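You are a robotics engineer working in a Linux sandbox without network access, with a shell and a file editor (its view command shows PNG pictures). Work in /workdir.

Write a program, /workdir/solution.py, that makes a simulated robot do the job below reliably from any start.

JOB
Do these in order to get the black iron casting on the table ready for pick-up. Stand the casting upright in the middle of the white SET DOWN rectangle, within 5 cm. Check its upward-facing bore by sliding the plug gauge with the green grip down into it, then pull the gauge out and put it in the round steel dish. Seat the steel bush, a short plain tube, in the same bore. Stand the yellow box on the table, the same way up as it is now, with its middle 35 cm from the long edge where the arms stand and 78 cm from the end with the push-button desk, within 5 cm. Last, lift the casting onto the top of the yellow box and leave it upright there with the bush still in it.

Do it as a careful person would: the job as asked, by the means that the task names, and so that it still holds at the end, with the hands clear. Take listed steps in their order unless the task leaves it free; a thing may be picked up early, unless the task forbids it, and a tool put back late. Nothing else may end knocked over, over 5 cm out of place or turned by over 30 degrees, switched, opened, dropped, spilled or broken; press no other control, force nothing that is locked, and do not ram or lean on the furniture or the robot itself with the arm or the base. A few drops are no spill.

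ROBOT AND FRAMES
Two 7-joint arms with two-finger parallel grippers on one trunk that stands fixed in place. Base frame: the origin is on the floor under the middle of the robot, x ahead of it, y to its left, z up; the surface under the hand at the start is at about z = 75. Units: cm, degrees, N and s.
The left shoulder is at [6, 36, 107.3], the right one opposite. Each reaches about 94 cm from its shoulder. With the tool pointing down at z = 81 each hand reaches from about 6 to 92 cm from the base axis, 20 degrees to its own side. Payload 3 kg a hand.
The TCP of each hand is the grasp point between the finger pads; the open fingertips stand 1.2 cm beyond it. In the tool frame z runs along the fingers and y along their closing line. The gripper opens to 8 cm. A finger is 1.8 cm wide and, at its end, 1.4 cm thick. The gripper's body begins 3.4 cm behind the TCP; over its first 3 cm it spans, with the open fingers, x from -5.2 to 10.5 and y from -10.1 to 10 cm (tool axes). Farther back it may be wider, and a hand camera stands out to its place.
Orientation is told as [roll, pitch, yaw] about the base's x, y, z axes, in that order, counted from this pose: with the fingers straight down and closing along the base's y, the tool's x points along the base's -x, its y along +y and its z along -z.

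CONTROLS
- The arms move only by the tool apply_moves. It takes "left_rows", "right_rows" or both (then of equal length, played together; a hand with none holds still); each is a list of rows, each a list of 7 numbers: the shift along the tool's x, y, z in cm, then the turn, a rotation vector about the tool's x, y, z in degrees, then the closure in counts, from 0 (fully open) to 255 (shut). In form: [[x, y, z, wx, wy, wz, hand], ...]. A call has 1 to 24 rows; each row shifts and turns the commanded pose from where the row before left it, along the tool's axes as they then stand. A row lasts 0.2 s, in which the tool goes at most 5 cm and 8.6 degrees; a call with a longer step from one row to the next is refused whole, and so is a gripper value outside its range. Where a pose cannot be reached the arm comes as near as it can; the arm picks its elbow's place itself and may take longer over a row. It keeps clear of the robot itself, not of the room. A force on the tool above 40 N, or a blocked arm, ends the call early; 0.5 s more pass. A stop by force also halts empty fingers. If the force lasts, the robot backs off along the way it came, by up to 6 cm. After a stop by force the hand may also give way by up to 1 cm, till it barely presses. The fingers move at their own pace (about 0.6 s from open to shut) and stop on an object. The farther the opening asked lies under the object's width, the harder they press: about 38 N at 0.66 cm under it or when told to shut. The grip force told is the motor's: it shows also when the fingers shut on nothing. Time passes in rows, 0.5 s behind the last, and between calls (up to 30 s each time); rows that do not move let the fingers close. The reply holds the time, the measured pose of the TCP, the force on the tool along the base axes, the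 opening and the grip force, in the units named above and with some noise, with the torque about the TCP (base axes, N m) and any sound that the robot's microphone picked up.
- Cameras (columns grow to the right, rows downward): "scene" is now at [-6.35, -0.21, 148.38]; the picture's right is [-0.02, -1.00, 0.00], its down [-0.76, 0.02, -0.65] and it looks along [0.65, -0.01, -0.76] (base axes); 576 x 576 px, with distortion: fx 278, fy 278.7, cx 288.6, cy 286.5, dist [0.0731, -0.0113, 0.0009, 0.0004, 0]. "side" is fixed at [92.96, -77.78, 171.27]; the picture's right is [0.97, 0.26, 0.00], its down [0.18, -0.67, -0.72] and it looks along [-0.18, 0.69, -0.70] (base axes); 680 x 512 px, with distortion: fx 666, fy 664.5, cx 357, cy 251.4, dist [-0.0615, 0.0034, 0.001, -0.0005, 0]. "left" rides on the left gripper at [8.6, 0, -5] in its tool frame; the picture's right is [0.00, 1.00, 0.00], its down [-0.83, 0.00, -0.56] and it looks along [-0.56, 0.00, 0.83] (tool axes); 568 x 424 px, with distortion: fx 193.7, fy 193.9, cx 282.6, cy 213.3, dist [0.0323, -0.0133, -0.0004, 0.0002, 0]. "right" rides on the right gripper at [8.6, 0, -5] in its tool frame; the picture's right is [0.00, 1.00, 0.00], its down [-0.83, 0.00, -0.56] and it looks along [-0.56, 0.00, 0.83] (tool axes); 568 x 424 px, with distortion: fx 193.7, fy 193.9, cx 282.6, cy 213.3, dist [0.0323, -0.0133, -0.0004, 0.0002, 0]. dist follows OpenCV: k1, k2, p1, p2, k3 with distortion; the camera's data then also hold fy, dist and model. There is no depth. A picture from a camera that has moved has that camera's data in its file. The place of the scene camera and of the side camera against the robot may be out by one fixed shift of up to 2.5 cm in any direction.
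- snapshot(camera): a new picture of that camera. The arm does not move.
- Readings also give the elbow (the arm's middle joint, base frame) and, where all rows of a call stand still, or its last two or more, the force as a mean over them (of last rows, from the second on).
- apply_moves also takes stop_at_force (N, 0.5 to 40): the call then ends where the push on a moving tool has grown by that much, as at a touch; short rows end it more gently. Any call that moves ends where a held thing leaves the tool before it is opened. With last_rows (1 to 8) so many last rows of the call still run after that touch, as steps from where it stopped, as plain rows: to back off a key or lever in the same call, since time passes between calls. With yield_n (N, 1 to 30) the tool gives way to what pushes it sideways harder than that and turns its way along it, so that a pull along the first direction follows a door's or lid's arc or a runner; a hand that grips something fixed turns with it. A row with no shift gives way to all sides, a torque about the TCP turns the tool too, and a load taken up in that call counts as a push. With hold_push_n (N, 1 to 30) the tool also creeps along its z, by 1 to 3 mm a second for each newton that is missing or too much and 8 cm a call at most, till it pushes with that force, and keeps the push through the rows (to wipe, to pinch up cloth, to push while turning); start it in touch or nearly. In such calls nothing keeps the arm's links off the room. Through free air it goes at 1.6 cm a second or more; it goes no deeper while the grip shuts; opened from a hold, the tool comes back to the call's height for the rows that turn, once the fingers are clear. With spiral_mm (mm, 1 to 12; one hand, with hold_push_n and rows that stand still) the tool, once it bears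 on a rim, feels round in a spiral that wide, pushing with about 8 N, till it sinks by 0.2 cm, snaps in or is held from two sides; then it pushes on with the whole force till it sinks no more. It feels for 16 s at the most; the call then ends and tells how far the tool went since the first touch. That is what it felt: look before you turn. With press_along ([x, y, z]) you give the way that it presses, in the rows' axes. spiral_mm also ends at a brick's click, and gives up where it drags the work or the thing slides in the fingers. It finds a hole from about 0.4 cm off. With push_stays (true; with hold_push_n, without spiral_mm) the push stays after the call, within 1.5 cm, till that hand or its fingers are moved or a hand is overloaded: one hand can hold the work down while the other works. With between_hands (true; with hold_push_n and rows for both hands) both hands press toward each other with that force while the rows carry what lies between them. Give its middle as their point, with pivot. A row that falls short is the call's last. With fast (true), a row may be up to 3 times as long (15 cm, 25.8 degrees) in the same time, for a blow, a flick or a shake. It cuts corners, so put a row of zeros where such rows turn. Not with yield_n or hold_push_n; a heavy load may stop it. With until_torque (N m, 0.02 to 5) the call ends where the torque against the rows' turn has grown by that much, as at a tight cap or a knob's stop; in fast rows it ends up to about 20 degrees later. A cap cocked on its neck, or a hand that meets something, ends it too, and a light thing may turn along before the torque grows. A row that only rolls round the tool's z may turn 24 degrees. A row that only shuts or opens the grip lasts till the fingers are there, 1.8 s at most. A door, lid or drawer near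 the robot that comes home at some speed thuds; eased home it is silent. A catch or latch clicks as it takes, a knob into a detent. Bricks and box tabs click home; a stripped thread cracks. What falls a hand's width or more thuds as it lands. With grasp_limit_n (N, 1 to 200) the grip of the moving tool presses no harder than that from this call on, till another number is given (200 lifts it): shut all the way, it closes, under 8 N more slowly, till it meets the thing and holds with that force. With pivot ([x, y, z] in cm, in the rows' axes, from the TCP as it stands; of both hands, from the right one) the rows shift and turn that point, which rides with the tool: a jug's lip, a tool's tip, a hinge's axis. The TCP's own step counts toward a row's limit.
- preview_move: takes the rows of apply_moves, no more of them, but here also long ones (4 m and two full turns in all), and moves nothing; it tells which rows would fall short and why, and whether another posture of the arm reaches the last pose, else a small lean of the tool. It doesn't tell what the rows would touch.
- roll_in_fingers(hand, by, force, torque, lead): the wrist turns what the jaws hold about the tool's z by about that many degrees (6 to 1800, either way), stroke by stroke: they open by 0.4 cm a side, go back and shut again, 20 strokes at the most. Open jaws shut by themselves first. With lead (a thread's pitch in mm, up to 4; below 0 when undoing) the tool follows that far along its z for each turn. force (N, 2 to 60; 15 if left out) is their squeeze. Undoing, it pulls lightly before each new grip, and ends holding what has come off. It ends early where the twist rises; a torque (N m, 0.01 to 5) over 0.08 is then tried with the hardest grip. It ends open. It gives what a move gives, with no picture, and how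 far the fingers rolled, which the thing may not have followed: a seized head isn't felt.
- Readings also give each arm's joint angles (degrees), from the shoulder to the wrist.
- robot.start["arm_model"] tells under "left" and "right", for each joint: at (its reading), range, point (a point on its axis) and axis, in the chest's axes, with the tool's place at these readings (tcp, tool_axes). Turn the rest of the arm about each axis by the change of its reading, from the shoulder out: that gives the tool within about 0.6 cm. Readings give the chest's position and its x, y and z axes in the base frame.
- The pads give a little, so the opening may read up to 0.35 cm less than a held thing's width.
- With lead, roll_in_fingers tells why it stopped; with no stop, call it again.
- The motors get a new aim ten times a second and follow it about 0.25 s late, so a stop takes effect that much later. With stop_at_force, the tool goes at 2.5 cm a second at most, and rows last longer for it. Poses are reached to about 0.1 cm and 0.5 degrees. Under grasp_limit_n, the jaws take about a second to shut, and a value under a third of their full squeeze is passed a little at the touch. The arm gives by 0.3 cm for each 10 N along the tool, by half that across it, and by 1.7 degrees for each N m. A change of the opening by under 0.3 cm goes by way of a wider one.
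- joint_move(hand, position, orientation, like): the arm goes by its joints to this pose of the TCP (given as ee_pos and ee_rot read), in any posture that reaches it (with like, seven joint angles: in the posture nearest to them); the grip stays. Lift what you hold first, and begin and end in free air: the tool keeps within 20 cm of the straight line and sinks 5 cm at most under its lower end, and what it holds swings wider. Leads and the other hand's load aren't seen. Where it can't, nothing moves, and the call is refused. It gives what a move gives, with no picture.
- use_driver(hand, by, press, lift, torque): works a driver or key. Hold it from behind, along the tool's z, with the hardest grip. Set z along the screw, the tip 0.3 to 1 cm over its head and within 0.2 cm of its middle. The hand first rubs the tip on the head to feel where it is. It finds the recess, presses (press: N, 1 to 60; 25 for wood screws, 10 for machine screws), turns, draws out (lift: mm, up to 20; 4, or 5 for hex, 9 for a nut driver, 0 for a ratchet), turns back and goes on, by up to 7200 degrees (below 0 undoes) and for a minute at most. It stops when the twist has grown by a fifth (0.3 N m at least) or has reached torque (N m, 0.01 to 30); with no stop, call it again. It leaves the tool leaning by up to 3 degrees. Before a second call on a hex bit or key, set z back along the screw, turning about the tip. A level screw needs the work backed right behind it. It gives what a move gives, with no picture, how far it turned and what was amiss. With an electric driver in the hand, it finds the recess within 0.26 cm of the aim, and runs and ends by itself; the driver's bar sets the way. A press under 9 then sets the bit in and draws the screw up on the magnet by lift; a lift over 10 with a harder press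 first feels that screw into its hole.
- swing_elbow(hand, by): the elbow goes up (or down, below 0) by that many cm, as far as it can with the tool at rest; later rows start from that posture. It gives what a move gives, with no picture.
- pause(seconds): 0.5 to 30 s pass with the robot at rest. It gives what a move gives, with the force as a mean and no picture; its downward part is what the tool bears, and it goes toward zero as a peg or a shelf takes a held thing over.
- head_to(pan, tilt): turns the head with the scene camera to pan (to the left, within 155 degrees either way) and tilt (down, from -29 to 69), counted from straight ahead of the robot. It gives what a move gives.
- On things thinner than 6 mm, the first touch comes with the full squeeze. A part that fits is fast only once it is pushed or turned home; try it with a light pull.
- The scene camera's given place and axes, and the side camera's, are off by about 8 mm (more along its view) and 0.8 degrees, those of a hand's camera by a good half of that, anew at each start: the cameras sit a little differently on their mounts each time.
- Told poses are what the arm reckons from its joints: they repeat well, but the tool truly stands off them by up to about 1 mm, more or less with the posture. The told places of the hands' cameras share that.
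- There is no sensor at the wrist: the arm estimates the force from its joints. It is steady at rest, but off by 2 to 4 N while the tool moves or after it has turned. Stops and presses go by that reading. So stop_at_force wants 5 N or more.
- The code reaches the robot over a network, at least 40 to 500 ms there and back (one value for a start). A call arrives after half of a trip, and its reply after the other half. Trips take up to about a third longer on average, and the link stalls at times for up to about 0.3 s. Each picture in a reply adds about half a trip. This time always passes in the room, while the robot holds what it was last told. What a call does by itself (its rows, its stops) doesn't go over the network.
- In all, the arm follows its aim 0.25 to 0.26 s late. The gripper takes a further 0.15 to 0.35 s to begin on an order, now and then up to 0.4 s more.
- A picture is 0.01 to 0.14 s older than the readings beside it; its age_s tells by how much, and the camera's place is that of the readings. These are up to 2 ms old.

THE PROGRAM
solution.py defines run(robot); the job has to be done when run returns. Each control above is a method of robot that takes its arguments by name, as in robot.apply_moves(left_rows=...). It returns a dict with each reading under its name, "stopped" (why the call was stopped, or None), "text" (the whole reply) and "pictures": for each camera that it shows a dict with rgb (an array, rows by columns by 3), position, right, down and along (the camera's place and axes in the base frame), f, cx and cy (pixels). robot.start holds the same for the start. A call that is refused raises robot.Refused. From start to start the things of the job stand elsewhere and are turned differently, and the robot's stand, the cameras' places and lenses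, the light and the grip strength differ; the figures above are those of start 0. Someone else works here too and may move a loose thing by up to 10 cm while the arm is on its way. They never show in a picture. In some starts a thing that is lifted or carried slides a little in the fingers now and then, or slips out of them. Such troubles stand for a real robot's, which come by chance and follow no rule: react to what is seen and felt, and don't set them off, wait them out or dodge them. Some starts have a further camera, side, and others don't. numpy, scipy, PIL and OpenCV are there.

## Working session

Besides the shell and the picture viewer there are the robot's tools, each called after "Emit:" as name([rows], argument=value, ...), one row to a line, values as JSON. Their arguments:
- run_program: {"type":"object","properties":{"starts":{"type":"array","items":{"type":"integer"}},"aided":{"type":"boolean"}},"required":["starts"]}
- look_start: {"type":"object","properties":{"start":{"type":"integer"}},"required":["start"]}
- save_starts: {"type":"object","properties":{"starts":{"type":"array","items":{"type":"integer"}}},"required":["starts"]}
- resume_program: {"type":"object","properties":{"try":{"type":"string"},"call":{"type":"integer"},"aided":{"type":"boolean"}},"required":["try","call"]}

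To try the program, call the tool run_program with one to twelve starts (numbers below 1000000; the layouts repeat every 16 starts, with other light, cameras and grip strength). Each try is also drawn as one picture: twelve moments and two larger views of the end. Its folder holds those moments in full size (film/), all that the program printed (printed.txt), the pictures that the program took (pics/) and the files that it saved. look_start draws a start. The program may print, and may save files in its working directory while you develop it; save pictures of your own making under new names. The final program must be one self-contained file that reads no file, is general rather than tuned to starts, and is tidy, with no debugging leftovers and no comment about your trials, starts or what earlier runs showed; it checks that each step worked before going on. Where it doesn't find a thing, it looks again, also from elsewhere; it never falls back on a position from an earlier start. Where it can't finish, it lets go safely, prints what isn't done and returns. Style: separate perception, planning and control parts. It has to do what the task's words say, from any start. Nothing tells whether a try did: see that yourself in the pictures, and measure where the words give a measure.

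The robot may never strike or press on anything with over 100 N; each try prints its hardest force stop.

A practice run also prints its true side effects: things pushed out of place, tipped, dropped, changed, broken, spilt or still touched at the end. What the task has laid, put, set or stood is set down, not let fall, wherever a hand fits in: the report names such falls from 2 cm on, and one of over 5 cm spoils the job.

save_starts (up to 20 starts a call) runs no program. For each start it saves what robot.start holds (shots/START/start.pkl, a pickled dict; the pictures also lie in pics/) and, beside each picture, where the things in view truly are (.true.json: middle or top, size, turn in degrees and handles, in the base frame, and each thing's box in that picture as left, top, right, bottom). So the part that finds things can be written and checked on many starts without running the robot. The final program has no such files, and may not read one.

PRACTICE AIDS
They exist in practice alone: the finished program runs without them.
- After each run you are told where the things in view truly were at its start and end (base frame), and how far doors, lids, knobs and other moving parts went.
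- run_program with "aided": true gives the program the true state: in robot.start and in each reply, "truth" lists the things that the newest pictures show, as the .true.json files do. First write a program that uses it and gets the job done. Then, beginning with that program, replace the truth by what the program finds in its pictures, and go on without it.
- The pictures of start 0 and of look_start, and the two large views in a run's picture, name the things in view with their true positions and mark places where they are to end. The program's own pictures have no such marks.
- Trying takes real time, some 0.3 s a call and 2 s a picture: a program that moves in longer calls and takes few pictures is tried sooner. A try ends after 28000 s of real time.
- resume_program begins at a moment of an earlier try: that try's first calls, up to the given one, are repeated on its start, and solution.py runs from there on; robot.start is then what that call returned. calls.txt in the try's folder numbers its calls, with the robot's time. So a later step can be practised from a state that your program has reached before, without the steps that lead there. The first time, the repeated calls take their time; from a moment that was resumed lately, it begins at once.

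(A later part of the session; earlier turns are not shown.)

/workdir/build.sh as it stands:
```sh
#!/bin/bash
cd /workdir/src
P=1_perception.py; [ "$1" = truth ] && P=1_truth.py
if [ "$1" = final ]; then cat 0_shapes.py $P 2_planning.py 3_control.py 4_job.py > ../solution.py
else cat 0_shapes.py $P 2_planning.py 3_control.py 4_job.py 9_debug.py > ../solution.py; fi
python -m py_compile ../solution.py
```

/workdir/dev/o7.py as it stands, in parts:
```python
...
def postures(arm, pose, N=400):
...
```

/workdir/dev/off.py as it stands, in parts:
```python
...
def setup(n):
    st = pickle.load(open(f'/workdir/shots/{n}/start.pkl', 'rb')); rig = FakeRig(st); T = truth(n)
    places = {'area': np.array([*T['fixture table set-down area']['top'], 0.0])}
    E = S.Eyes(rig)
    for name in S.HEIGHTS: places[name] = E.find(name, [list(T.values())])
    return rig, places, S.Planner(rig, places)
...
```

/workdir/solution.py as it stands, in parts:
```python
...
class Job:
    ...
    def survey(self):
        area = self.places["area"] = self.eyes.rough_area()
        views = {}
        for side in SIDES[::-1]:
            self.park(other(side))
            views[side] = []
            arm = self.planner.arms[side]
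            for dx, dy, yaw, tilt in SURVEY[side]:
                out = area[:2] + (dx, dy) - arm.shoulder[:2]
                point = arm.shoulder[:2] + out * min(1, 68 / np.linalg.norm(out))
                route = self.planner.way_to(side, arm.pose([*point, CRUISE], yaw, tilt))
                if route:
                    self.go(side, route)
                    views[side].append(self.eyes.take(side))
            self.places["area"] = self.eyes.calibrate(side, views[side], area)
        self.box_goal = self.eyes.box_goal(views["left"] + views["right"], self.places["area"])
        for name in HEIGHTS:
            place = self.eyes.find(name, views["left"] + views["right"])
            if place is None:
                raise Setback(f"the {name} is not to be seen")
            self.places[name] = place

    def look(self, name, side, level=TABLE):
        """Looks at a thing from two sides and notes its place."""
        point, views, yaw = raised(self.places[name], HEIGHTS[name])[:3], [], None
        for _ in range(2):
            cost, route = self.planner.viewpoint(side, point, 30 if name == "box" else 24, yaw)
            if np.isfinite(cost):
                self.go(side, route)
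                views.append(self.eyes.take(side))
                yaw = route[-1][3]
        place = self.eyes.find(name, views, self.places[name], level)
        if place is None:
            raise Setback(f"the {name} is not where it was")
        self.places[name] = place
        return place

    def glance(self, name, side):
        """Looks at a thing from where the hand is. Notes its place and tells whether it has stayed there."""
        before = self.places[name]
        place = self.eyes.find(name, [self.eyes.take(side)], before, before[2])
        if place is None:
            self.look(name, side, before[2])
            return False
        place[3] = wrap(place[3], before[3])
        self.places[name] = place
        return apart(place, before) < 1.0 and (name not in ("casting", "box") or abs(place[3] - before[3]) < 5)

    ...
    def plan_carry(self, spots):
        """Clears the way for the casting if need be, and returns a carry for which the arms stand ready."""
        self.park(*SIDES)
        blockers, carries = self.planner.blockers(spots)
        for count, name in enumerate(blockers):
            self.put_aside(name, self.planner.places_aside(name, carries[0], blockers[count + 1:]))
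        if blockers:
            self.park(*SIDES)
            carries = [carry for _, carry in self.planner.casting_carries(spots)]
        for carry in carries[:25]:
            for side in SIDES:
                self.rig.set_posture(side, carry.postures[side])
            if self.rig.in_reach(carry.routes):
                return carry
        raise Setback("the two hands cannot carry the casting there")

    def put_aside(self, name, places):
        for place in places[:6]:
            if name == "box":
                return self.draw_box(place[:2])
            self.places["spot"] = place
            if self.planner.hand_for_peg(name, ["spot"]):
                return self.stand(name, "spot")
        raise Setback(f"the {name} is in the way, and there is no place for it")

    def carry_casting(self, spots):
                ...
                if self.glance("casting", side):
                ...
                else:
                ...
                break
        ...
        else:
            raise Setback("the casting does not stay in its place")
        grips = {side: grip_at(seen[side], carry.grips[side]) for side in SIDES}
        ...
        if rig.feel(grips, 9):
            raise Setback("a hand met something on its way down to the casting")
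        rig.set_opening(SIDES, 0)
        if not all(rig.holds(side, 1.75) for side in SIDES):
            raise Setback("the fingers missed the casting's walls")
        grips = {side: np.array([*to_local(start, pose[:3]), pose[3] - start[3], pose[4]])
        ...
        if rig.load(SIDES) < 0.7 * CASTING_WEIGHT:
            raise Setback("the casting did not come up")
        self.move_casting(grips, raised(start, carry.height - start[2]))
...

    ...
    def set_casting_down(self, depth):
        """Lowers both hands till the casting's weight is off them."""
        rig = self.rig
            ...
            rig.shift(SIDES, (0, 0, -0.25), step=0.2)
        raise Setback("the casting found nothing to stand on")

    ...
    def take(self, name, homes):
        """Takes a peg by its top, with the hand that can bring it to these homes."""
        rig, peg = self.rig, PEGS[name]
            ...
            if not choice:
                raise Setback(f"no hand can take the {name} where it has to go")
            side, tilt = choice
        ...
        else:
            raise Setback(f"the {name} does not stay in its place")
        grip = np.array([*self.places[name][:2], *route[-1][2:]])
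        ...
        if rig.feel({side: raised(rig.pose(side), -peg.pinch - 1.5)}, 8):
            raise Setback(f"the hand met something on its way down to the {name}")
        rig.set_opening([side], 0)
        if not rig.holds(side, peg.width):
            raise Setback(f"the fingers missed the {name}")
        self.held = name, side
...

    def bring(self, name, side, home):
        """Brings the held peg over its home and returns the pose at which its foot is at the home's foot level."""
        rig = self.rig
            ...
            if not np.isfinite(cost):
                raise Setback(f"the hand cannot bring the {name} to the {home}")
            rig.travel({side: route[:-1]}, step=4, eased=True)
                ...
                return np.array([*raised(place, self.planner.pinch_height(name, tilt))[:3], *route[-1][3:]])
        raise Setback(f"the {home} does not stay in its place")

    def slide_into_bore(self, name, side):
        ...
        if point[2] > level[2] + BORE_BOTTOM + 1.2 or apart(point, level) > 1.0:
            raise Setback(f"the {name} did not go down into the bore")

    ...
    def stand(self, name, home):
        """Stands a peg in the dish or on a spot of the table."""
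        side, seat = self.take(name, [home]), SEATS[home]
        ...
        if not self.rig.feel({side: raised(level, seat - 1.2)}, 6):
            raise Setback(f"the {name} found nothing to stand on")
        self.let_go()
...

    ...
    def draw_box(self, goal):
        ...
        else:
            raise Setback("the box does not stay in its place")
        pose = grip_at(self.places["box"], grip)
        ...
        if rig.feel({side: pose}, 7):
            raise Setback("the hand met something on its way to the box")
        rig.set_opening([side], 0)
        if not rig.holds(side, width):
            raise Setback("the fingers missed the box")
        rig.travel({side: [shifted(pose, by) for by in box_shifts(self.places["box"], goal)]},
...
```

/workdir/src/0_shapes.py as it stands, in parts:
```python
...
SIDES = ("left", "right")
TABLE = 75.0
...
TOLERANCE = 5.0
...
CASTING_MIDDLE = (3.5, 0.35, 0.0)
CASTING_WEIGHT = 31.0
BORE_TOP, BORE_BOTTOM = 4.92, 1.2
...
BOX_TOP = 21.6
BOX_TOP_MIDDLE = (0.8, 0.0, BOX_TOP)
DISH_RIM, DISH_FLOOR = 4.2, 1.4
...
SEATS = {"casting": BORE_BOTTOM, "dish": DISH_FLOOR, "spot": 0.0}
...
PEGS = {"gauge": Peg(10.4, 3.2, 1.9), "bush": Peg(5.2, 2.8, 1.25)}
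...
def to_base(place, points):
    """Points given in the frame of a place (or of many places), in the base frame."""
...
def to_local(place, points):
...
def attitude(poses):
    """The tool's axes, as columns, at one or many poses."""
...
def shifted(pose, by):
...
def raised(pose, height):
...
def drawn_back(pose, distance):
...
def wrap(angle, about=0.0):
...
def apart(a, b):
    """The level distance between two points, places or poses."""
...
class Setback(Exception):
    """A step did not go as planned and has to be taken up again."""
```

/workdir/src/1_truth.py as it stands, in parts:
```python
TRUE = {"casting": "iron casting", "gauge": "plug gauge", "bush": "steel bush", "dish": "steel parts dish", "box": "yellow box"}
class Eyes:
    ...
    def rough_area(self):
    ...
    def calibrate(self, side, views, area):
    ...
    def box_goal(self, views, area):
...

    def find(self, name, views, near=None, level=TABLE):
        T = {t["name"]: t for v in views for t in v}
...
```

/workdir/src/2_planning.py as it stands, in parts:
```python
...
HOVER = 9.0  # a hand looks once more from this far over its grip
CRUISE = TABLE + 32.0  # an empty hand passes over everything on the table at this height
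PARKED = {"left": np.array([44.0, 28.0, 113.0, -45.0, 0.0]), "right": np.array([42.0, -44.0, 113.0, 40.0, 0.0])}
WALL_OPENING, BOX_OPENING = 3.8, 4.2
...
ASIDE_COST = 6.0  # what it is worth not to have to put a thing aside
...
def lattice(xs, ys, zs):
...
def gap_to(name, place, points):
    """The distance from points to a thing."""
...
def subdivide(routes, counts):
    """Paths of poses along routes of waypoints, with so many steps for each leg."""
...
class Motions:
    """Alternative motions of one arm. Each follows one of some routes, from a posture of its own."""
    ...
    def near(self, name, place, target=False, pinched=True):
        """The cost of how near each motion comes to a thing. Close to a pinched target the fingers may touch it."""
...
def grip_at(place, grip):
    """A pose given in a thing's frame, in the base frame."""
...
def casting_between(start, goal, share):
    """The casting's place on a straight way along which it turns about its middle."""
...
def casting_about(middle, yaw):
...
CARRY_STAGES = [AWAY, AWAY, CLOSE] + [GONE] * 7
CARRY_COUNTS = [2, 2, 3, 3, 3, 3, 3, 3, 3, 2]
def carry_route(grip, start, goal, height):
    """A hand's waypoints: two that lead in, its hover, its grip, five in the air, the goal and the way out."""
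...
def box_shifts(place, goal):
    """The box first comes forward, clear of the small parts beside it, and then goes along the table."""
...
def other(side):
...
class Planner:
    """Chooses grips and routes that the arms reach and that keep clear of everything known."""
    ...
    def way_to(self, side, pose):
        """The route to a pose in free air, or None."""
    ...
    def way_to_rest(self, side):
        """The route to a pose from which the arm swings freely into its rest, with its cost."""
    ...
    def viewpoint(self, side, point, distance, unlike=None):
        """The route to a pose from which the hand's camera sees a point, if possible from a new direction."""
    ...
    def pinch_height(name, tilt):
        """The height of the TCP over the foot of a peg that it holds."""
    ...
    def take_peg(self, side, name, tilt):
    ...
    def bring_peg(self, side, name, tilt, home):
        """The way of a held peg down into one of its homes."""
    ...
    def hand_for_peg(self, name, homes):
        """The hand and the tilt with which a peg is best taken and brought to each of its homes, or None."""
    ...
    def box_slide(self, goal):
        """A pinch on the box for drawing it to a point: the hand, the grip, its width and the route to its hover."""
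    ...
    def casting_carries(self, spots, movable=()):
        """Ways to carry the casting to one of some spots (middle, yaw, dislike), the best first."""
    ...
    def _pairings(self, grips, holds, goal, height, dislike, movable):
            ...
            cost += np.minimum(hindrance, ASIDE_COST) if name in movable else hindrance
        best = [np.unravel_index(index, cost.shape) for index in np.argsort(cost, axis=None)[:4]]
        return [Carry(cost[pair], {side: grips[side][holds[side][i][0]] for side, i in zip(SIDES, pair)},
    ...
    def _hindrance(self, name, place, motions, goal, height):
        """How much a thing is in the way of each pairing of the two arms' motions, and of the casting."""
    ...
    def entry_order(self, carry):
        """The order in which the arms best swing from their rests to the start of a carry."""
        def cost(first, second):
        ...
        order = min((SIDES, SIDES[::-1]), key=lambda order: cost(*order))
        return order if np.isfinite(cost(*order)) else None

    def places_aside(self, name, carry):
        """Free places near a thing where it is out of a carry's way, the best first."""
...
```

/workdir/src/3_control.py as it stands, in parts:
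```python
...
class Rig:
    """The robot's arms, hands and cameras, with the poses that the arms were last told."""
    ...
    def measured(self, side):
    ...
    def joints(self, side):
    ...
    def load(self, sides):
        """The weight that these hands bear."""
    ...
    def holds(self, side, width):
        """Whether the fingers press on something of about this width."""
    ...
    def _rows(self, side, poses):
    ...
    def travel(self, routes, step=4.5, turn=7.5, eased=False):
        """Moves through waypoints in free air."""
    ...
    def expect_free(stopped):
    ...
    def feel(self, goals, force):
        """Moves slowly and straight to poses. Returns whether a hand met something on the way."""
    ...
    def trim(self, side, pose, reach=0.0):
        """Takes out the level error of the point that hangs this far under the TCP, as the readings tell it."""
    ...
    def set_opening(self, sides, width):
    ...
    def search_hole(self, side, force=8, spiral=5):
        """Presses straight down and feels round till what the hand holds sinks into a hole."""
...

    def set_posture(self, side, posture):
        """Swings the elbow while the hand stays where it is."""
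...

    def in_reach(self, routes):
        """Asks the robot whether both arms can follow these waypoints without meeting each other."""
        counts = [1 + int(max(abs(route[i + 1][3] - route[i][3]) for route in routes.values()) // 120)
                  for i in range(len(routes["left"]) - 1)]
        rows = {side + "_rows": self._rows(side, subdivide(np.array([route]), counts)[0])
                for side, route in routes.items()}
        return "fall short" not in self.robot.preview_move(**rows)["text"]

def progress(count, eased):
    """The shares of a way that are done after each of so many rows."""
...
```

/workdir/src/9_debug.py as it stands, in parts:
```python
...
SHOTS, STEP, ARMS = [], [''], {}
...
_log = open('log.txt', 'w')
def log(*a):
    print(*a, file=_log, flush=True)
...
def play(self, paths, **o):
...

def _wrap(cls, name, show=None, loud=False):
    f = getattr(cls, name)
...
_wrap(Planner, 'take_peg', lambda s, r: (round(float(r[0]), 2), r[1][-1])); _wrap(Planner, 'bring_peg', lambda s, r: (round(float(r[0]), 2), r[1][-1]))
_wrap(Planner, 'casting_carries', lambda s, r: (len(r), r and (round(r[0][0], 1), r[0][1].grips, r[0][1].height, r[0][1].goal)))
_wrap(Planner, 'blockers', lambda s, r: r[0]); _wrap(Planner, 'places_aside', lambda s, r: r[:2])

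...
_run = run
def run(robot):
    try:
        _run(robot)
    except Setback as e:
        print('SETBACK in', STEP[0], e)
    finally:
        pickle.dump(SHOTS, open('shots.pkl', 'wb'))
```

```bash
cd /workdir; python - <<'EOF'
p='src/2_planning.py'; s=open(p).read()
s=s.replace('np.argsort(cost, axis=None)[:4]]','np.argsort(cost, axis=None)[:2]]')
a=s.index('    def places_aside')
s=s[:a]+'''    def free_places(self, name, near):
        """Free places on the table for a thing, round a place: how far each is, and the place."""
        area, free = self.places["area"], []
        if name == "box":
            shifts = [(x, y, 0) for x in (0, 2.5, 4, 6) for y in (0, -3, -6)]
            outline, room = lattice((-7.8, 0, 7.8), np.linspace(-12.5, 12.5, 7), (2,)), 1.0
        else:
            shifts = [(0, 0, 0)] + [to_base([0, 0, 0, turn], (way, 0, 0))
                                    for way in (8, 13, 18, 24) for turn in range(0, 360, 30)]
            outline, room = np.array([(0, 0, 2.0)]), 7.0
        for shift in shifts:
            place = shifted([*near[:2], TABLE, near[3]], shift)
            gaps = {thing: gap_to(thing, self.places[thing], to_base(place, outline)).min()
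                    for thing in self.places if thing != name}
            inside = name == "box" or (-30 < place[0] - area[0] < 5 and -65 < place[1] - area[1] < 15)
            if inside and gaps.pop("area") > 1 and min(gaps.values()) > room:
                free.append((np.linalg.norm(shift), place))
        return free

    def places_aside(self, name, carry):
        """Free places near a thing where it is out of a carry's way, the best first."""
        motions = {side: Motions(self.arms[side], [carry_route(grip, self.places["casting"], carry.goal, carry.height)],
                                 CARRY_COUNTS, CARRY_STAGES, WALL_OPENING, carry.postures[side])
                   for side, grip in carry.grips.items()}
        judged = [(self._hindrance(name, place, motions, carry.goal, carry.height).item(),
                   way / (3 if name == "box" else 12), place) for way, place in self.free_places(name, self.places[name])]
        return [place for cost, _, place in sorted(judged, key=lambda each: each[0] + each[1]) if cost < ASIDE_COST / 2]
'''
open(p,'w').write(s)

p='src/3_control.py'; s=open(p).read()
a=s.index('    def set_posture'); b=s.index('    def in_reach')
s=s[:a]+'''    def swing(self, side, pose, posture):
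        """Goes by the joints to a pose, in a posture."""
        self.readings = self.robot.joint_move(
            hand=side, position=[float(value) for value in pose[:3]],
            orientation=[0.0, float(-pose[4]), float(wrap(pose[3]))], like=[float(angle) for angle in posture])
        self.aim[side], self.yaw[side] = (pose[:3], attitude(pose)), pose[3]
        if self.readings["stopped"]:
            self.aim[side] = self.measured(side)
            raise Setback(self.readings["stopped"])

'''+s[b:]
s=s.replace('''        counts = [1 + int(max(abs(route[i + 1][3] - route[i][3]) for route in routes.values()) // 120)
                  for i in range(len(routes["left"]) - 1)]
        rows = {side + "_rows": self._rows(side, subdivide(np.array([route]), counts)[0])
                for side, route in routes.items()}
''','''        rows = {side + "_rows": self._rows(side, route) for side, route in routes.items()}
''')
open(p,'w').write(s)
EOF
cat > src/4_job.py <<'EOF'


# ======================================================================================================
# The job
# ======================================================================================================

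# Poses for the survey: x and y from the middle of the rectangle, yaw and tilt.
SURVEY = {"left": [(-14, 3, 70, 0), (-14, 0, 0, -10), (-8, -2, -90, 0), (-5, -5, -165, 0)],
          "right": [(-14, -18, -45, 0), (-16, -22, 10, -5), (-10, -20, 90, 0), (-8, -15, 165, 0)]}
HEIGHTS = {"box": BOX_TOP, "casting": BORE_TOP, "dish": DISH_RIM, "gauge": 8.0, "bush": 5.2}
ATTEMPTS, SETBACKS = 4, 8


class Job:
    def __init__(self, robot):
        self.rig = Rig(robot)
        self.eyes = Eyes(self.rig)
        self.places = {}
        self.planner = Planner(self.rig, self.places)
        self.box_goal = None
        self.surveyed = False  # whether the places are fresh from a survey
        self.checked = False  # whether the gauge has been down the bore
        self.held = None  # the name of the peg in a hand, and that hand
        self.lifted = None  # the grips on the casting while it is in the air, and where it stood
        self.exits = {}  # for each hand that is at a thing: how wide it opens and the shift that takes it clear

    # ---- getting about ----

    def go(self, side, route):
        self.rig.travel({side: route})

    def park(self, *sides):
        waiting = [side for side in sides if np.abs(self.rig.joints(side) - self.planner.arms[side].rest).max() > 6]
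        while waiting:
            ways = {side: self.planner.way_to_rest(side) for side in waiting}
            side = min(waiting, key=lambda side: ways[side][0])
            waiting.remove(side)
            cost, route = ways[side]
            here = self.rig.pose(side)
            self.go(side, route if np.isfinite(cost) else [raised(here, max(0, CRUISE - 2 - here[2]))])
            self.rig.swing(side, PARKED[side], self.planner.arms[side].rest)

    def leave(self):
        """Opens the hands that are at a thing and takes them clear of it."""
        exits, self.exits, self.held = self.exits, {}, None
        if exits:
            self.rig.set_opening(list(exits), max(opening for opening, _ in exits.values()))
            self.rig.travel({side: [shifted(self.rig.pose(side), by)] for side, (_, by) in exits.items()},
                            step=2.5, eased=True)

    # ---- looking ----

    def survey(self):
        """Looks over the table with both hands and notes the places of all things."""
        first = self.box_goal is None
        if first:
            self.places["area"] = self.eyes.rough_area()
        views = []
        for side in SIDES[::-1]:
            self.park(other(side))
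            arm, taken = self.planner.arms[side], []
            for dx, dy, yaw, tilt in SURVEY[side]:
                out = self.places["area"][:2] + (dx, dy) - arm.shoulder[:2]
                point = arm.shoulder[:2] + out * min(1, 68 / np.linalg.norm(out))
                route = self.planner.way_to(side, arm.pose([*point, CRUISE], yaw, tilt))
                if route:
                    self.go(side, route)
                    taken.append(self.eyes.take(side))
            if first:
                self.places["area"] = self.eyes.calibrate(side, taken, self.places["area"])
            views += taken
        if first:
            self.box_goal = self.eyes.box_goal(views, self.places["area"])
        for name in HEIGHTS:
            place = self.eyes.find(name, views, self.places)
            if place is None:
                raise Setback(f"the {name} is not to be seen")
            self.places[name] = place
        self.surveyed = True

    def look(self, name, side):
        """Looks at a thing from two sides and notes its place."""
        point, views, yaw = raised(self.places[name], HEIGHTS[name])[:3], [], None
        for _ in range(2):
            cost, route = self.planner.viewpoint(side, point, 30 if name == "box" else 24, yaw)
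            if np.isfinite(cost):
                self.go(side, route)
                views.append(self.eyes.take(side))
                yaw = route[-1][3]
        place = self.eyes.find(name, views, self.places, self.places[name])
        if place is None:
            raise Setback(f"the {name} is not where it was")
        self.places[name] = place

    def glance(self, name, side):
        """Looks at a thing from where the hand is. Notes its place and tells whether it has stayed there."""
        before = self.places[name]
        place = self.eyes.find(name, [self.eyes.take(side)], self.places, before)
        if place is None:
            raise Setback(f"the {name} is not where it was")
        place[3] = wrap(place[3], before[3])
        self.places[name] = place
        return apart(place, before) < 1.0 and (name not in ("casting", "box") or abs(place[3] - before[3]) < 5)

    # ---- the casting ----

    def enter_carry(self, spots):
        """Clears the way for the casting if need be, and swings the arms to the start of a carry."""
        planner, start = self.planner, self.places["casting"]
        self.park(*SIDES)
        movable = [name for name in (*PEGS, "box") if self.places[name][2] == TABLE == start[2] == spots[0][0][2]]
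        carries = planner.casting_carries(spots, movable)
        if carries and carries[0].blockers:
            for name in carries[0].blockers:
                self.put_aside(name, planner.places_aside(name, carries[0]))
            self.park(*SIDES)
            carries = planner.casting_carries(spots)
        for carry in [carry for carry in carries if not carry.blockers][:10]:
            routes = {side: carry_route(grip, start, carry.goal, carry.height) for side, grip in carry.grips.items()}
            order = planner.entry_order(carry)
            for side in order:
                self.rig.swing(side, routes[side][0], carry.postures[side])
            if order and self.rig.in_reach(routes):
                return carry, routes
            self.park(*SIDES)
        raise Setback("the two hands cannot carry the casting there")

    def put_aside(self, name, places):
        for place in places[:6]:
            if name == "box":
                return self.draw_box(place[:2])
            self.places["spot"] = place
            if self.planner.hand_for_peg(name, ["spot"]):
                return self.stand(name, "spot")
        raise Setback(f"the {name} is in the way, and there is no place for it")

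    def reach_walls(self, carry, routes):
        """Brings the open hands down over the walls. Returns their poses there, or None if the casting has moved."""
        rig = self.rig
        rig.set_opening(SIDES, WALL_OPENING)
        rig.travel({side: route[:3] for side, route in routes.items()})
        self.exits = dict.fromkeys(SIDES, (WALL_OPENING - 0.6, (0, 0, HOVER)))
        for height in (HOVER - 4, 0):
            seen = {}
            for side in SIDES:
                if not self.glance("casting", side):
                    return None
                seen[side] = self.places["casting"]
            self.places["casting"] = (seen["left"] + seen["right"]) / 2
            poses = {side: grip_at(seen[side], carry.grips[side]) for side in SIDES}
            rig.travel({side: [np.array([*pose[:2], rig.pose(side)[2], *pose[3:]])] for side, pose in poses.items()})
            if rig.feel({side: raised(pose, height) for side, pose in poses.items()}, 9):
                raise Setback("a hand met something on its way down to the casting")
        return poses

    def carry_casting(self, spots):
        rig = self.rig
        for _ in range(ATTEMPTS):
            carry, routes = self.enter_carry(spots)
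            poses = self.reach_walls(carry, routes)
            if poses:
                break
            self.leave()
        else:
            raise Setback("the casting does not stay in its place")
        rig.set_opening(SIDES, 0)
        if not all(rig.holds(side, 1.75) for side in SIDES):
            raise Setback("the fingers missed the casting's walls")
        start = self.places["casting"]
        grips = {side: np.array([*to_local(start, pose[:3]), pose[3] - start[3], pose[4]])
                 for side, pose in poses.items()}
        self.lifted = grips, start
        self.move_casting(raised(start, 2), 0.6)
        if rig.load(SIDES) < 0.7 * CASTING_WEIGHT:
            raise Setback("the casting did not come up")
        self.move_casting(raised(start, carry.height - start[2]))
        self.move_casting(raised(carry.goal, carry.height - carry.goal[2]))
        self.set_casting_down(carry.goal)
        self.leave()

    def move_casting(self, goal, step=2.4):
        start, grips, cargo = self.places["casting"], self.lifted[0], self.planner.cargo()
        way = max(np.linalg.norm(goal[:3] - start[:3]) / step, abs(goal[3] - start[3]) / 6)
        stations = [casting_between(start, goal, share) for share in progress(int(np.ceil(1.5 * way + 0.01)), True)]
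        stopped = self.rig.play({side: [grip_at(place, grips[side]) for place in stations] for side in SIDES})
        if stopped:
            point = self.rig.pose("left")[:3]
            goal = min(stations, key=lambda place: np.linalg.norm(grip_at(place, grips["left"])[:3] - point))
        self.places["casting"] = goal
        for name in cargo:
            self.places[name] = raised(goal, BORE_BOTTOM)
        self.rig.expect_free(stopped)

    def set_casting_down(self, place):
        """Lowers both hands till the casting's weight is off them."""
        rig = self.rig
        self.move_casting(raised(place, 2.2))
        rig.feel({side: raised(rig.pose(side), -3.7) for side in SIDES}, 8)
        for _ in range(8):
            if rig.load(SIDES) < 8:
                self.lifted = None
                for name in ["casting"] + self.planner.cargo():
                    self.places[name] = raised(place, 0 if name == "casting" else BORE_BOTTOM)
                return
            rig.shift(SIDES, (0, 0, -0.25), step=0.2)
        raise Setback("the casting found nothing to stand on")

    def casting_to_area(self):
        middle = self.places["area"][:3]
        toward = self.planner.arms["right"].shoulder - middle
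        toward = np.array([*toward[:2], 0]) / np.hypot(*toward[:2])
        self.carry_casting([(middle + off * toward, yaw + flip, off / 2 + abs(yaw - 90) / 100)
                            for off in (0, 2.5) for yaw in (60, 90, 120) for flip in (0, 180)])
        self.park(*SIDES)
        self.look("casting", "left")

    def casting_to_box(self):
        box = self.places["box"]
        along = to_base([0, 0, 0, box[3]], (0, 1, 0))
        along = along * np.sign(along @ (self.planner.arms["left"].shoulder - box[:3]))
        top = to_base(box, BOX_TOP_MIDDLE)
        self.carry_casting([(top + off * along, box[3] + 90 + turn + flip, off / 2 + abs(turn) / 30)
                            for off in (0, 2.5) for turn in (0, -30, 30, -60, 60, 90) for flip in (0, 180)])
        self.park(*SIDES)
        self.look("casting", "right")

    # ---- the gauge and the bush ----

    def take(self, name, homes):
        """Takes a peg by its top, with the hand that can bring it to these homes."""
        rig, peg = self.rig, PEGS[name]
        if self.held:
            return self.held[1]
        for _ in range(ATTEMPTS):
            self.park(*SIDES)
            choice = self.planner.hand_for_peg(name, homes)
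            if not choice:
                raise Setback(f"no hand can take the {name} where it has to go")
            side, tilt = choice
            route = self.planner.take_peg(side, name, tilt)[1]
            rig.set_opening([side], peg.width + 2.4)
            self.go(side, route[:-1])
            if not self.glance(name, side):
                continue
            self.exits = {side: (peg.width + 0.9, (0, 0, HOVER + 1))}
            above = raised([*self.places[name][:2], *route[-1][2:]], peg.pinch + 1.5)
            rig.travel({side: [raised(above, HOVER - peg.pinch - 1.5), above]}, step=3)
            if self.glance(name, side):
                break
            self.leave()
        else:
            raise Setback(f"the {name} does not stay in its place")
        rig.trim(side, np.array([*self.places[name][:2], *above[2:]]))
        self.exits = {side: (peg.width + 2.4, (0, 0, HOVER + 1))}
        if rig.feel({side: raised(rig.pose(side), -peg.pinch - 1.5)}, 8):
            raise Setback(f"the hand met something on its way down to the {name}")
        rig.set_opening([side], 0)
        if not rig.holds(side, peg.width):
            raise Setback(f"the fingers missed the {name}")
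        self.held, self.exits = (name, side), {side: (peg.width + 0.9, (0, 0, HOVER + 1))}
        self.draw_out(side)
        return side

    def draw_out(self, side):
        """Lifts a held peg, slowly till it is out of anything that it stood in."""
        self.rig.shift([side], (0, 0, 4.5), step=0.8)
        self.rig.shift([side], (0, 0, 7.5), step=3, eased=True)

    def bring(self, name, side, home):
        """Brings the held peg over its home and returns the pose at which its foot is at the home's foot level."""
        rig = self.rig
        for _ in range(ATTEMPTS):
            tilt = rig.pose(side)[4]
            cost, route = self.planner.bring_peg(side, name, tilt, home)
            if not np.isfinite(cost):
                raise Setback(f"the hand cannot bring the {name} to the {home}")
            rig.travel({side: route[:-1]}, step=4, eased=True)
            if home == "spot" or self.glance(home, side):
                place = self.places[home]
                return np.array([*raised(place, self.planner.pinch_height(name, tilt))[:3], *route[-1][3:]])
        raise Setback(f"the {home} does not stay in its place")

    def slide_into_bore(self, name, side):
        rig = self.rig
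        level = self.bring(name, side, "casting")
        mouth = raised(level, BORE_TOP + 2.0)
        rig.travel({side: [raised(level, 12.5), mouth]}, step=3, eased=True)
        if not self.glance("casting", side):
            raise Setback("the casting has been moved")
        level[:2] = mouth[:2] = self.places["casting"][:2]
        rig.trim(side, mouth, level[2] - self.places["casting"][2])
        rig.feel({side: raised(rig.pose(side), BORE_BOTTOM - BORE_TOP - 2.6)}, 6)
        if rig.measured(side)[0][2] > level[2] + BORE_BOTTOM + 0.3:
            rig.search_hole(side)
        point = rig.measured(side)[0]
        if point[2] > level[2] + BORE_BOTTOM + 1.2 or apart(point, level) > 1.0:
            raise Setback(f"the {name} did not go down into the bore")

    def stand(self, name, home):
        """Stands a peg in the dish or on a spot of the table."""
        side, seat = self.take(name, [home]), SEATS[home]
        level = self.bring(name, side, home)
        self.rig.travel({side: [raised(level, 12.5), raised(level, seat + 2.2)]}, step=3, eased=True)
        if home != "spot" and not self.glance(home, side):
            raise Setback(f"the {home} has been moved")
        if not self.rig.feel({side: raised(level, seat - 1.2)}, 6):
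            raise Setback(f"the {name} found nothing to stand on")
        self.leave()
        self.places[name] = raised(self.places[home], seat)
        self.look(name, side)

    def check_bore(self):
        side = self.take("gauge", ["casting", "dish"])
        self.slide_into_bore("gauge", side)
        self.draw_out(side)
        self.checked = True

    def gauge_to_dish(self):
        self.stand("gauge", "dish")

    def seat_bush(self):
        side = self.take("bush", ["casting"])
        self.slide_into_bore("bush", side)
        self.leave()
        self.places["bush"] = raised(self.places["casting"], BORE_BOTTOM)
        self.look("bush", side)

    # ---- the box ----

    def draw_box(self, goal):
        rig = self.rig
        self.park(*SIDES)
        self.look("box", "right")
        for _ in range(ATTEMPTS):
            self.park(*SIDES)
            side, grip, width, route = self.planner.box_slide(goal)
            rig.set_opening([side], BOX_OPENING)
            self.go(side, route)
            if self.glance("box", side):
                break
        else:
            raise Setback("the box does not stay in its place")
        pose = grip_at(self.places["box"], grip)
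        pose[3] = wrap(pose[3], route[-1][3])
        rig.travel({side: [drawn_back(pose, HOVER), drawn_back(pose, 4.5)]}, step=3)
        self.exits = {side: (BOX_OPENING, (drawn_back(pose, HOVER) - pose)[:3])}
        if rig.feel({side: pose}, 7):
            raise Setback("the hand met something on its way to the box")
        rig.set_opening([side], 0)
        if not rig.holds(side, width):
            raise Setback("the fingers missed the box")
        rig.travel({side: [shifted(pose, by) for by in box_shifts(self.places["box"], goal)]}, step=1.5, eased=True)
        self.places["box"][:2] = goal
        self.leave()
        self.park(*SIDES)
        self.look("box", "right")

    def move_box(self):
        self.draw_box(self.box_goal)

    # ---- the whole ----

    def stands_in(self, name, home, within):
        place, seat = self.places[name], raised(self.places[home], SEATS[home])
        return not self.held and apart(place, seat) < within and abs(place[2] - seat[2]) < 0.6

    def undone(self):
        """The steps that the known places still call for, in their order, each with what it is for."""
        middle, box = to_base(self.places["casting"], CASTING_MIDDLE), self.places["box"]
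        on_box = middle[2] > TABLE + BOX_TOP / 2
        box_off = apart(box, self.box_goal) > TOLERANCE - 1.5
        calls = [
            (on_box and box_off or not self.checked and apart(middle, self.places["area"]) > TOLERANCE - 1,
             self.casting_to_area, "standing the casting in the rectangle"),
            (not self.checked, self.check_bore, "checking the bore"),
            (not self.stands_in("gauge", "dish", 5.5), self.gauge_to_dish, "putting the gauge in the dish"),
            (not self.stands_in("bush", "casting", 1.2), self.seat_bush, "seating the bush"),
            (box_off, self.move_box, "standing the box in its place"),
            (not on_box, self.casting_to_box, "lifting the casting onto the box")]
        return [(step, purpose) for called, step, purpose in calls if called]

    def free_hands(self):
        """Sets down what the hands hold and takes them clear."""
        rig = self.rig
        if self.lifted:
            if all(rig.holds(side, 1.75) for side in SIDES):
                origin = self.lifted[1]
                self.move_casting(raised(origin, max(2.2, self.places["casting"][2] - origin[2])))
                self.set_casting_down(origin)
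            self.lifted = None
        if self.held and rig.holds(self.held[1], PEGS[self.held[0]].width):
            name, side = self.held
            self.draw_out(side)
            for _, self.places["spot"] in self.planner.free_places(name, self.places[name]):
                if np.isfinite(self.planner.bring_peg(side, name, rig.pose(side)[4], "spot")[0]):
                    return self.stand(name, "spot")
        self.leave()

    def do(self):
        setbacks, troubled = 0, False
        while setbacks <= SETBACKS:
            try:
                if troubled:
                    self.free_hands()
                if troubled or not self.places:
                    self.survey()
                troubled = False
                if self.undone():
                    self.surveyed = False
                    self.undone()[0][0]()
                elif not self.surveyed:
                    self.survey()
                else:
                    self.park(*SIDES)
                    return print("The job is done.")
            except (Setback, self.rig.robot.Refused) as setback:
                print("Setback:", str(setback).split("\n")[0][:120])
                setbacks, troubled = setbacks + 1, True
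        print("Not done")


def run(robot):
    Job(robot).do()
EOF
python - <<'EOF'
p='/workdir/src/1_truth.py'; s=open(p).read()
a=s.index('    def find')
s=s[:a]+'''    def find(self, name, views, places, near=None):
        T = {t["name"]: t for v in views for t in v}
        t = T.get(TRUE[name])
        if t is None or t["tilt"] > 5:
            if t: print("  TILTED", name, t["centre"], t["tilt"])
            return None
        p = np.array([*t["centre"][:2], t["foot_top_z"][0], t["yaw"]])
        levels = TABLE + np.array([0, BOX_TOP] + ([BORE_BOTTOM, DISH_FLOOR, BOX_TOP + BORE_BOTTOM] if name in PEGS else []))
        level = levels[np.abs(levels - p[2]).argmin()]
        if abs(p[2] - level) < 0.6:
            p[2] = level
        if name == "casting":
            p = casting_about(p[:3], p[3])
            if "bore" in T:
                p[:2] = T["bore"]["top"][:2]
        return p
'''
open(p,'w').write(s)
p='/workdir/src/2_planning.py'; s=open(p).read()
s=s.replace("return order if np.isfinite(cost(*order)) else None","return order if np.isfinite(cost(*order)) else ()").replace('''"""The order in which the arms best swing from their rests to the start of a carry."""''','''"""The order in which the arms best swing to the start of a carry; empty if they would meet."""''')
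open(p,'w').write(s)
p='/workdir/dev/off.py'; s=open(p).read()
s=s.replace("E.find(name, [list(T.values())])","E.find(name, [list(T.values())], places)"); open(p,'w').write(s)
p='/workdir/src/9_debug.py'; s=open(p).read()
s=s.replace("_wrap(Planner, 'casting_carries', lambda s, r: (len(r), r and (round(r[0][0], 1), r[0][1].grips, r[0][1].height, r[0][1].goal)))\n_wrap(Planner, 'blockers', lambda s, r: r[0]); ","_wrap(Planner, 'casting_carries', lambda s, r: (len(r), r and r[0])); _wrap(Planner, 'entry_order'); _wrap(Planner, 'way_to_rest', lambda s, r: (round(float(r[0]), 2), r[1][-1]))\n")
s=s.replace("def _wrap(cls", '''_swing = Rig.swing
def swing(self, side, pose, posture):
    q0, t0 = self.joints(side), self.readings['clock']
    _swing(self, side, pose, posture)
    log('   t%.0f swing' % self.readings['clock'], side, pose, np.round(q0).astype(int), '->', np.round(self.joints(side)).astype(int), '%.1fs' % (self.readings['clock'] - t0))
    if np.abs(self.joints(side) - posture).max() > 8: print('  SWING', STEP[0], side, np.round(posture).astype(int), np.round(self.joints(side)).astype(int))
Rig.swing = swing
_in_reach = Rig.in_reach
def in_reach(self, routes):
    r = _in_reach(self, routes)
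    if not r: print('  NOREACH', STEP[0])
    return r
Rig.in_reach = in_reach

def _wrap(cls''')
s=s.replace('''    except Setback as e:
        print('SETBACK in', STEP[0], e)
''','')
s+='''
_print = print
def print(*a, **k):
    log('PRINT', *a); _print(*a, **k)
'''
open(p,'w').write(s)
EOF
./build.sh truth && echo ok
```

```text
ok
```

Emit:
run_program(starts=[4,9,3], aided=true)

```text
start 4: the program crashed; ended at 0 s after 0 calls; force stops 0; side effects: none; picture: runs/020_start4/film.png
truly, at the start (base frame, cm): iron casting middle [36.1, -23.7, 79.9], turned 27.0 degrees; fixture table set-down area top [61.0, 17.0, 75.0], turned 180.0 degrees; plug gauge middle [44.5, 17.2, 80.2], turned -153.0 degrees; bore top [33.1, -25.6, 76.2], turned 27.0 degrees; steel parts dish middle [37.5, 30.6, 77.1], turned -178.0 degrees; steel bush middle [71.7, -6.2, 77.6], turned 110.0 degrees; yellow box middle [71.9, -29.0, 85.8], turned -1.0 degrees; fixture table top [83.0, 3.0, 75.0], turned 180.0 degrees
truly, at the end (base frame, cm): iron casting middle [36.1, -23.7, 79.9], turned 27.0 degrees; fixture table set-down area top [61.0, 17.0, 75.0], turned 180.0 degrees; plug gauge middle [44.5, 17.2, 80.2], turned -153.0 degrees; bore top [33.1, -25.6, 76.2], turned 27.0 degrees; steel parts dish middle [37.5, 30.6, 77.1], turned -178.0 degrees; steel bush middle [71.7, -6.2, 77.6], turned 110.0 degrees; yellow box middle [71.9, -29.0, 85.8], turned -1.0 degrees; fixture table top [83.0, 3.0, 75.0], turned 180.0 degrees
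253, in log
    print(*a, file=_log, flush=True)
    ~~~~~^^^^^^^^^^^^^^^^^^^^^^^^^^^
  File "solution.py", line 1330, in print
    log('PRINT', *a); _print(*a, **k)
    ~~~^^^^^^^^^^^^^
  File "solution.py", line 1253, in log
    print(*a, file=_log, flush=True)
    ~~~~~^^^^^^^^^^^^^^^^^^^^^^^^^^^
  File "solution.py", line 1330, in print
    log('PRINT', *a); _print(*a, **k)
    ~~~^^^^^^^^^^^^^
  File "solution.py", line 1253, in log
    print(*a, file=_log, flush=True)
    ~~~~~^^^^^^^^^^^^^^^^^^^^^^^^^^^
  File "solution.py", line 1330, in print
    log('PRINT', *a); _print(*a, **k)
    ~~~^^^^^^^^^^^^^
  File "solution.py", line 1253, in log
    print(*a, file=_log, flush=True)
    ~~~~~^^^^^^^^^^^^^^^^^^^^^^^^^^^
  File "solution.py", line 1330, in print
    log('PRINT', *a); _print(*a, **k)
    ~~~^^^^^^^^^^^^^
  File "solution.py", line 1253, in log
    print(*a, file=_log, flush=True)
    ~~~~~^^^^^^^^^^^^^^^^^^^^^^^^^^^
  File "solution.py", line 1330, in print
    log('PRINT', *a); _print(*a, **k)
    ~~~^^^^^^^^^^^^^
  File "solution.py", line 1253, in log
    print(*a, file=_log, flush=True)
    ~~~~~^^^^^^^^^^^^^^^^^^^^^^^^^^^
  File "solution.py", line 1330, in print
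    log('PRINT', *a); _print(*a, **k)
    ~~~^^^^^^^^^^^^^
  File "solution.py", line 1253, in log
    print(*a, file=_log, flush=True)
    ~~~~~^^^^^^^^^^^^^^^^^^^^^^^^^^^
  File "solution.py", line 1330, in print
    log('PRINT', *a); _print(*a, **k)
    ~~~^^^^^^^^^^^^^
  File "solution.py", line 1253, in log
    print(*a, file=_log, flush=True)
    ~~~~~^^^^^^^^^^^^^^^^^^^^^^^^^^^
  File "solution.py", line 1330, in print
    log('PRINT', *a); _print(*a, **k)
    ~~~^^^^^^^^^^^^^
  File "solution.py", line 1253, in log
    print(*a, file=_log, flush=True)
    ~~~~~^^^^^^^^^^^^^^^^^^^^^^^^^^^
  File "solution.py", line 1330, in print
    log('PRINT', *a); _print(*a, **k)
    ~~~^^^^^^^^^^^^^
  File "solution.py", line 1253, in log
    print(*a, file=_log, flush=True)
    ~~~~~^^^^^^^^^^^^^^^^^^^^^^^^^^^
  File "solution.py", line 1330, in print
    log('PRINT', *a); _print(*a, **k)
    ~~~^^^^^^^^^^^^^
  File "solution.py", line 1253, in log
    print(*a, file=_log, flush=True)
    ~~~~~^^^^^^^^^^^^^^^^^^^^^^^^^^^
  File "solution.py", line 1330, in print
    log('PRINT', *a); _print(*a, **k)
    ~~~^^^^^^^^^^^^^
  File "solution.py", line 1253, in log
    print(*a, file=_log, flush=True)
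    ~~~~~^^^^^^^^^^^^^^^^^^^^^^^^^^^
RecursionError: maximum recursion depth exceeded

start 9: the program crashed; ended at 0 s after 0 calls; force stops 0; side effects: none; picture: runs/020_start9/film.png
truly, at the start (base frame, cm): iron casting middle [36.9, -3.8, 79.9], turned 178.0 degrees; fixture table set-down area top [56.0, 22.0, 75.0], turned 180.0 degrees; plug gauge middle [45.7, 19.5, 80.2], turned -179.0 degrees; bore top [40.4, -3.5, 76.2], turned 178.0 degrees; steel parts dish middle [38.4, 41.8, 77.1], turned -133.0 degrees; steel bush middle [54.3, -3.5, 77.6], turned -121.0 degrees; yellow box middle [68.0, -19.1, 85.8], turned 0.0 degrees; fixture table top [78.0, 8.0, 75.0], turned 180.0 degrees
truly, at the end (base frame, cm): iron casting middle [36.9, -3.8, 79.9], turned 178.0 degrees; fixture table set-down area top [56.0, 22.0, 75.0], turned 180.0 degrees; plug gauge middle [45.7, 19.5, 80.2], turned -179.0 degrees; bore top [40.4, -3.5, 76.2], turned 178.0 degrees; steel parts dish middle [38.4, 41.8, 77.1], turned -133.0 degrees; steel bush middle [54.3, -3.5, 77.6], turned -121.0 degrees; yellow box middle [68.0, -19.1, 85.8], turned 0.0 degrees; fixture table top [78.0, 8.0, 75.0], turned 180.0 degrees
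253, in log
    print(*a, file=_log, flush=True)
    ~~~~~^^^^^^^^^^^^^^^^^^^^^^^^^^^
  File "solution.py", line 1330, in print
    log('PRINT', *a); _print(*a, **k)
    ~~~^^^^^^^^^^^^^
  File "solution.py", line 1253, in log
    print(*a, file=_log, flush=True)
    ~~~~~^^^^^^^^^^^^^^^^^^^^^^^^^^^
  File "solution.py", line 1330, in print
    log('PRINT', *a); _print(*a, **k)
    ~~~^^^^^^^^^^^^^
  File "solution.py", line 1253, in log
    print(*a, file=_log, flush=True)
    ~~~~~^^^^^^^^^^^^^^^^^^^^^^^^^^^
  File "solution.py", line 1330, in print
    log('PRINT', *a); _print(*a, **k)
    ~~~^^^^^^^^^^^^^
  File "solution.py", line 1253, in log
    print(*a, file=_log, flush=True)
    ~~~~~^^^^^^^^^^^^^^^^^^^^^^^^^^^
  File "solution.py", line 1330, in print
    log('PRINT', *a); _print(*a, **k)
    ~~~^^^^^^^^^^^^^
  File "solution.py", line 1253, in log
    print(*a, file=_log, flush=True)
    ~~~~~^^^^^^^^^^^^^^^^^^^^^^^^^^^
  File "solution.py", line 1330, in print
    log('PRINT', *a); _print(*a, **k)
    ~~~^^^^^^^^^^^^^
  File "solution.py", line 1253, in log
    print(*a, file=_log, flush=True)
    ~~~~~^^^^^^^^^^^^^^^^^^^^^^^^^^^
  File "solution.py", line 1330, in print
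    log('PRINT', *a); _print(*a, **k)
    ~~~^^^^^^^^^^^^^
  File "solution.py", line 1253, in log
    print(*a, file=_log, flush=True)
    ~~~~~^^^^^^^^^^^^^^^^^^^^^^^^^^^
  File "solution.py", line 1330, in print
    log('PRINT', *a); _print(*a, **k)
    ~~~^^^^^^^^^^^^^
  File "solution.py", line 1253, in log
    print(*a, file=_log, flush=True)
    ~~~~~^^^^^^^^^^^^^^^^^^^^^^^^^^^
  File "solution.py", line 1330, in print
    log('PRINT', *a); _print(*a, **k)
    ~~~^^^^^^^^^^^^^
  File "solution.py", line 1253, in log
    print(*a, file=_log, flush=True)
    ~~~~~^^^^^^^^^^^^^^^^^^^^^^^^^^^
  File "solution.py", line 1330, in print
    log('PRINT', *a); _print(*a, **k)
    ~~~^^^^^^^^^^^^^
  File "solution.py", line 1253, in log
    print(*a, file=_log, flush=True)
    ~~~~~^^^^^^^^^^^^^^^^^^^^^^^^^^^
  File "solution.py", line 1330, in print
    log('PRINT', *a); _print(*a, **k)
    ~~~^^^^^^^^^^^^^
  File "solution.py", line 1253, in log
    print(*a, file=_log, flush=True)
    ~~~~~^^^^^^^^^^^^^^^^^^^^^^^^^^^
  File "solution.py", line 1330, in print
    log('PRINT', *a); _print(*a, **k)
    ~~~^^^^^^^^^^^^^
  File "solution.py", line 1253, in log
    print(*a, file=_log, flush=True)
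    ~~~~~^^^^^^^^^^^^^^^^^^^^^^^^^^^
RecursionError: maximum recursion depth exceeded

start 3: the program crashed; ended at 0 s after 0 calls; force stops 0; side effects: none; picture: runs/020_start3/film.png
truly, at the start (base frame, cm): iron casting middle [50.4, -27.7, 79.9], turned 81.0 degrees; fixture table set-down area top [61.0, 17.0, 75.0], turned -180.0 degrees; plug gauge middle [46.6, 7.5, 80.2], turned 87.0 degrees; bore top [50.3, -31.2, 76.2], turned 81.0 degrees; steel parts dish middle [32.7, 10.7, 77.1], turned -153.0 degrees; steel bush middle [58.8, 2.7, 77.6], turned 114.0 degrees; yellow box middle [73.0, -28.4, 85.8], turned 0.0 degrees; fixture table top [83.0, 3.0, 75.0], turned -180.0 degrees
truly, at the end (base frame, cm): iron casting middle [50.4, -27.7, 79.9], turned 81.0 degrees; fixture table set-down area top [61.0, 17.0, 75.0], turned -180.0 degrees; plug gauge middle [46.6, 7.5, 80.2], turned 87.0 degrees; bore top [50.3, -31.2, 76.2], turned 81.0 degrees; steel parts dish middle [32.7, 10.7, 77.1], turned -153.0 degrees; steel bush middle [58.8, 2.7, 77.6], turned 114.0 degrees; yellow box middle [73.0, -28.4, 85.8], turned 0.0 degrees; fixture table top [83.0, 3.0, 75.0], turned -180.0 degrees
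253, in log
    print(*a, file=_log, flush=True)
    ~~~~~^^^^^^^^^^^^^^^^^^^^^^^^^^^
  File "solution.py", line 1330, in print
    log('PRINT', *a); _print(*a, **k)
    ~~~^^^^^^^^^^^^^
  File "solution.py", line 1253, in log
    print(*a, file=_log, flush=True)
    ~~~~~^^^^^^^^^^^^^^^^^^^^^^^^^^^
  File "solution.py", line 1330, in print
    log('PRINT', *a); _print(*a, **k)
    ~~~^^^^^^^^^^^^^
  File "solution.py", line 1253, in log
    print(*a, file=_log, flush=True)
    ~~~~~^^^^^^^^^^^^^^^^^^^^^^^^^^^
  File "solution.py", line 1330, in print
    log('PRINT', *a); _print(*a, **k)
    ~~~^^^^^^^^^^^^^
  File "solution.py", line 1253, in log
    print(*a, file=_log, flush=True)
    ~~~~~^^^^^^^^^^^^^^^^^^^^^^^^^^^
  File "solution.py", line 1330, in print
    log('PRINT', *a); _print(*a, **k)
    ~~~^^^^^^^^^^^^^
  File "solution.py", line 1253, in log
    print(*a, file=_log, flush=True)
    ~~~~~^^^^^^^^^^^^^^^^^^^^^^^^^^^
  File "solution.py", line 1330, in print
    log('PRINT', *a); _print(*a, **k)
    ~~~^^^^^^^^^^^^^
  File "solution.py", line 1253, in log
    print(*a, file=_log, flush=True)
    ~~~~~^^^^^^^^^^^^^^^^^^^^^^^^^^^
  File "solution.py", line 1330, in print
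    log('PRINT', *a); _print(*a, **k)
    ~~~^^^^^^^^^^^^^
  File "solution.py", line 1253, in log
    print(*a, file=_log, flush=True)
    ~~~~~^^^^^^^^^^^^^^^^^^^^^^^^^^^
  File "solution.py", line 1330, in print
    log('PRINT', *a); _print(*a, **k)
    ~~~^^^^^^^^^^^^^
  File "solution.py", line 1253, in log
    print(*a, file=_log, flush=True)
    ~~~~~^^^^^^^^^^^^^^^^^^^^^^^^^^^
  File "solution.py", line 1330, in print
    log('PRINT', *a); _print(*a, **k)
    ~~~^^^^^^^^^^^^^
  File "solution.py", line 1253, in log
    print(*a, file=_log, flush=True)
    ~~~~~^^^^^^^^^^^^^^^^^^^^^^^^^^^
  File "solution.py", line 1330, in print
    log('PRINT', *a); _print(*a, **k)
    ~~~^^^^^^^^^^^^^
  File "solution.py", line 1253, in log
    print(*a, file=_log, flush=True)
    ~~~~~^^^^^^^^^^^^^^^^^^^^^^^^^^^
  File "solution.py", line 1330, in print
    log('PRINT', *a); _print(*a, **k)
    ~~~^^^^^^^^^^^^^
  File "solution.py", line 1253, in log
    print(*a, file=_log, flush=True)
    ~~~~~^^^^^^^^^^^^^^^^^^^^^^^^^^^
  File "solution.py", line 1330, in print
    log('PRINT', *a); _print(*a, **k)
    ~~~^^^^^^^^^^^^^
  File "solution.py", line 1253, in log
    print(*a, file=_log, flush=True)
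    ~~~~~^^^^^^^^^^^^^^^^^^^^^^^^^^^
RecursionError: maximum recursion depth exceeded
```

```bash
cd /workdir; python - <<'EOF'
p='/workdir/src/9_debug.py'; s=open(p).read()
s=s.replace("    print(*a, file=_log, flush=True)","    _print(*a, file=_log, flush=True)").replace("\n_print = print\n","\n").replace("def log(*a):","_print = print\ndef log(*a):")
s=s.replace('''        _run(robot)
    finally:''','''        _run(robot)
    except Exception:
        log(traceback.format_exc()); _print('CRASH', traceback.format_exc()[-500:])
    finally:''')
open(p,'w').write(s)
EOF
./build.sh truth && echo ok
```

```text
ok
```

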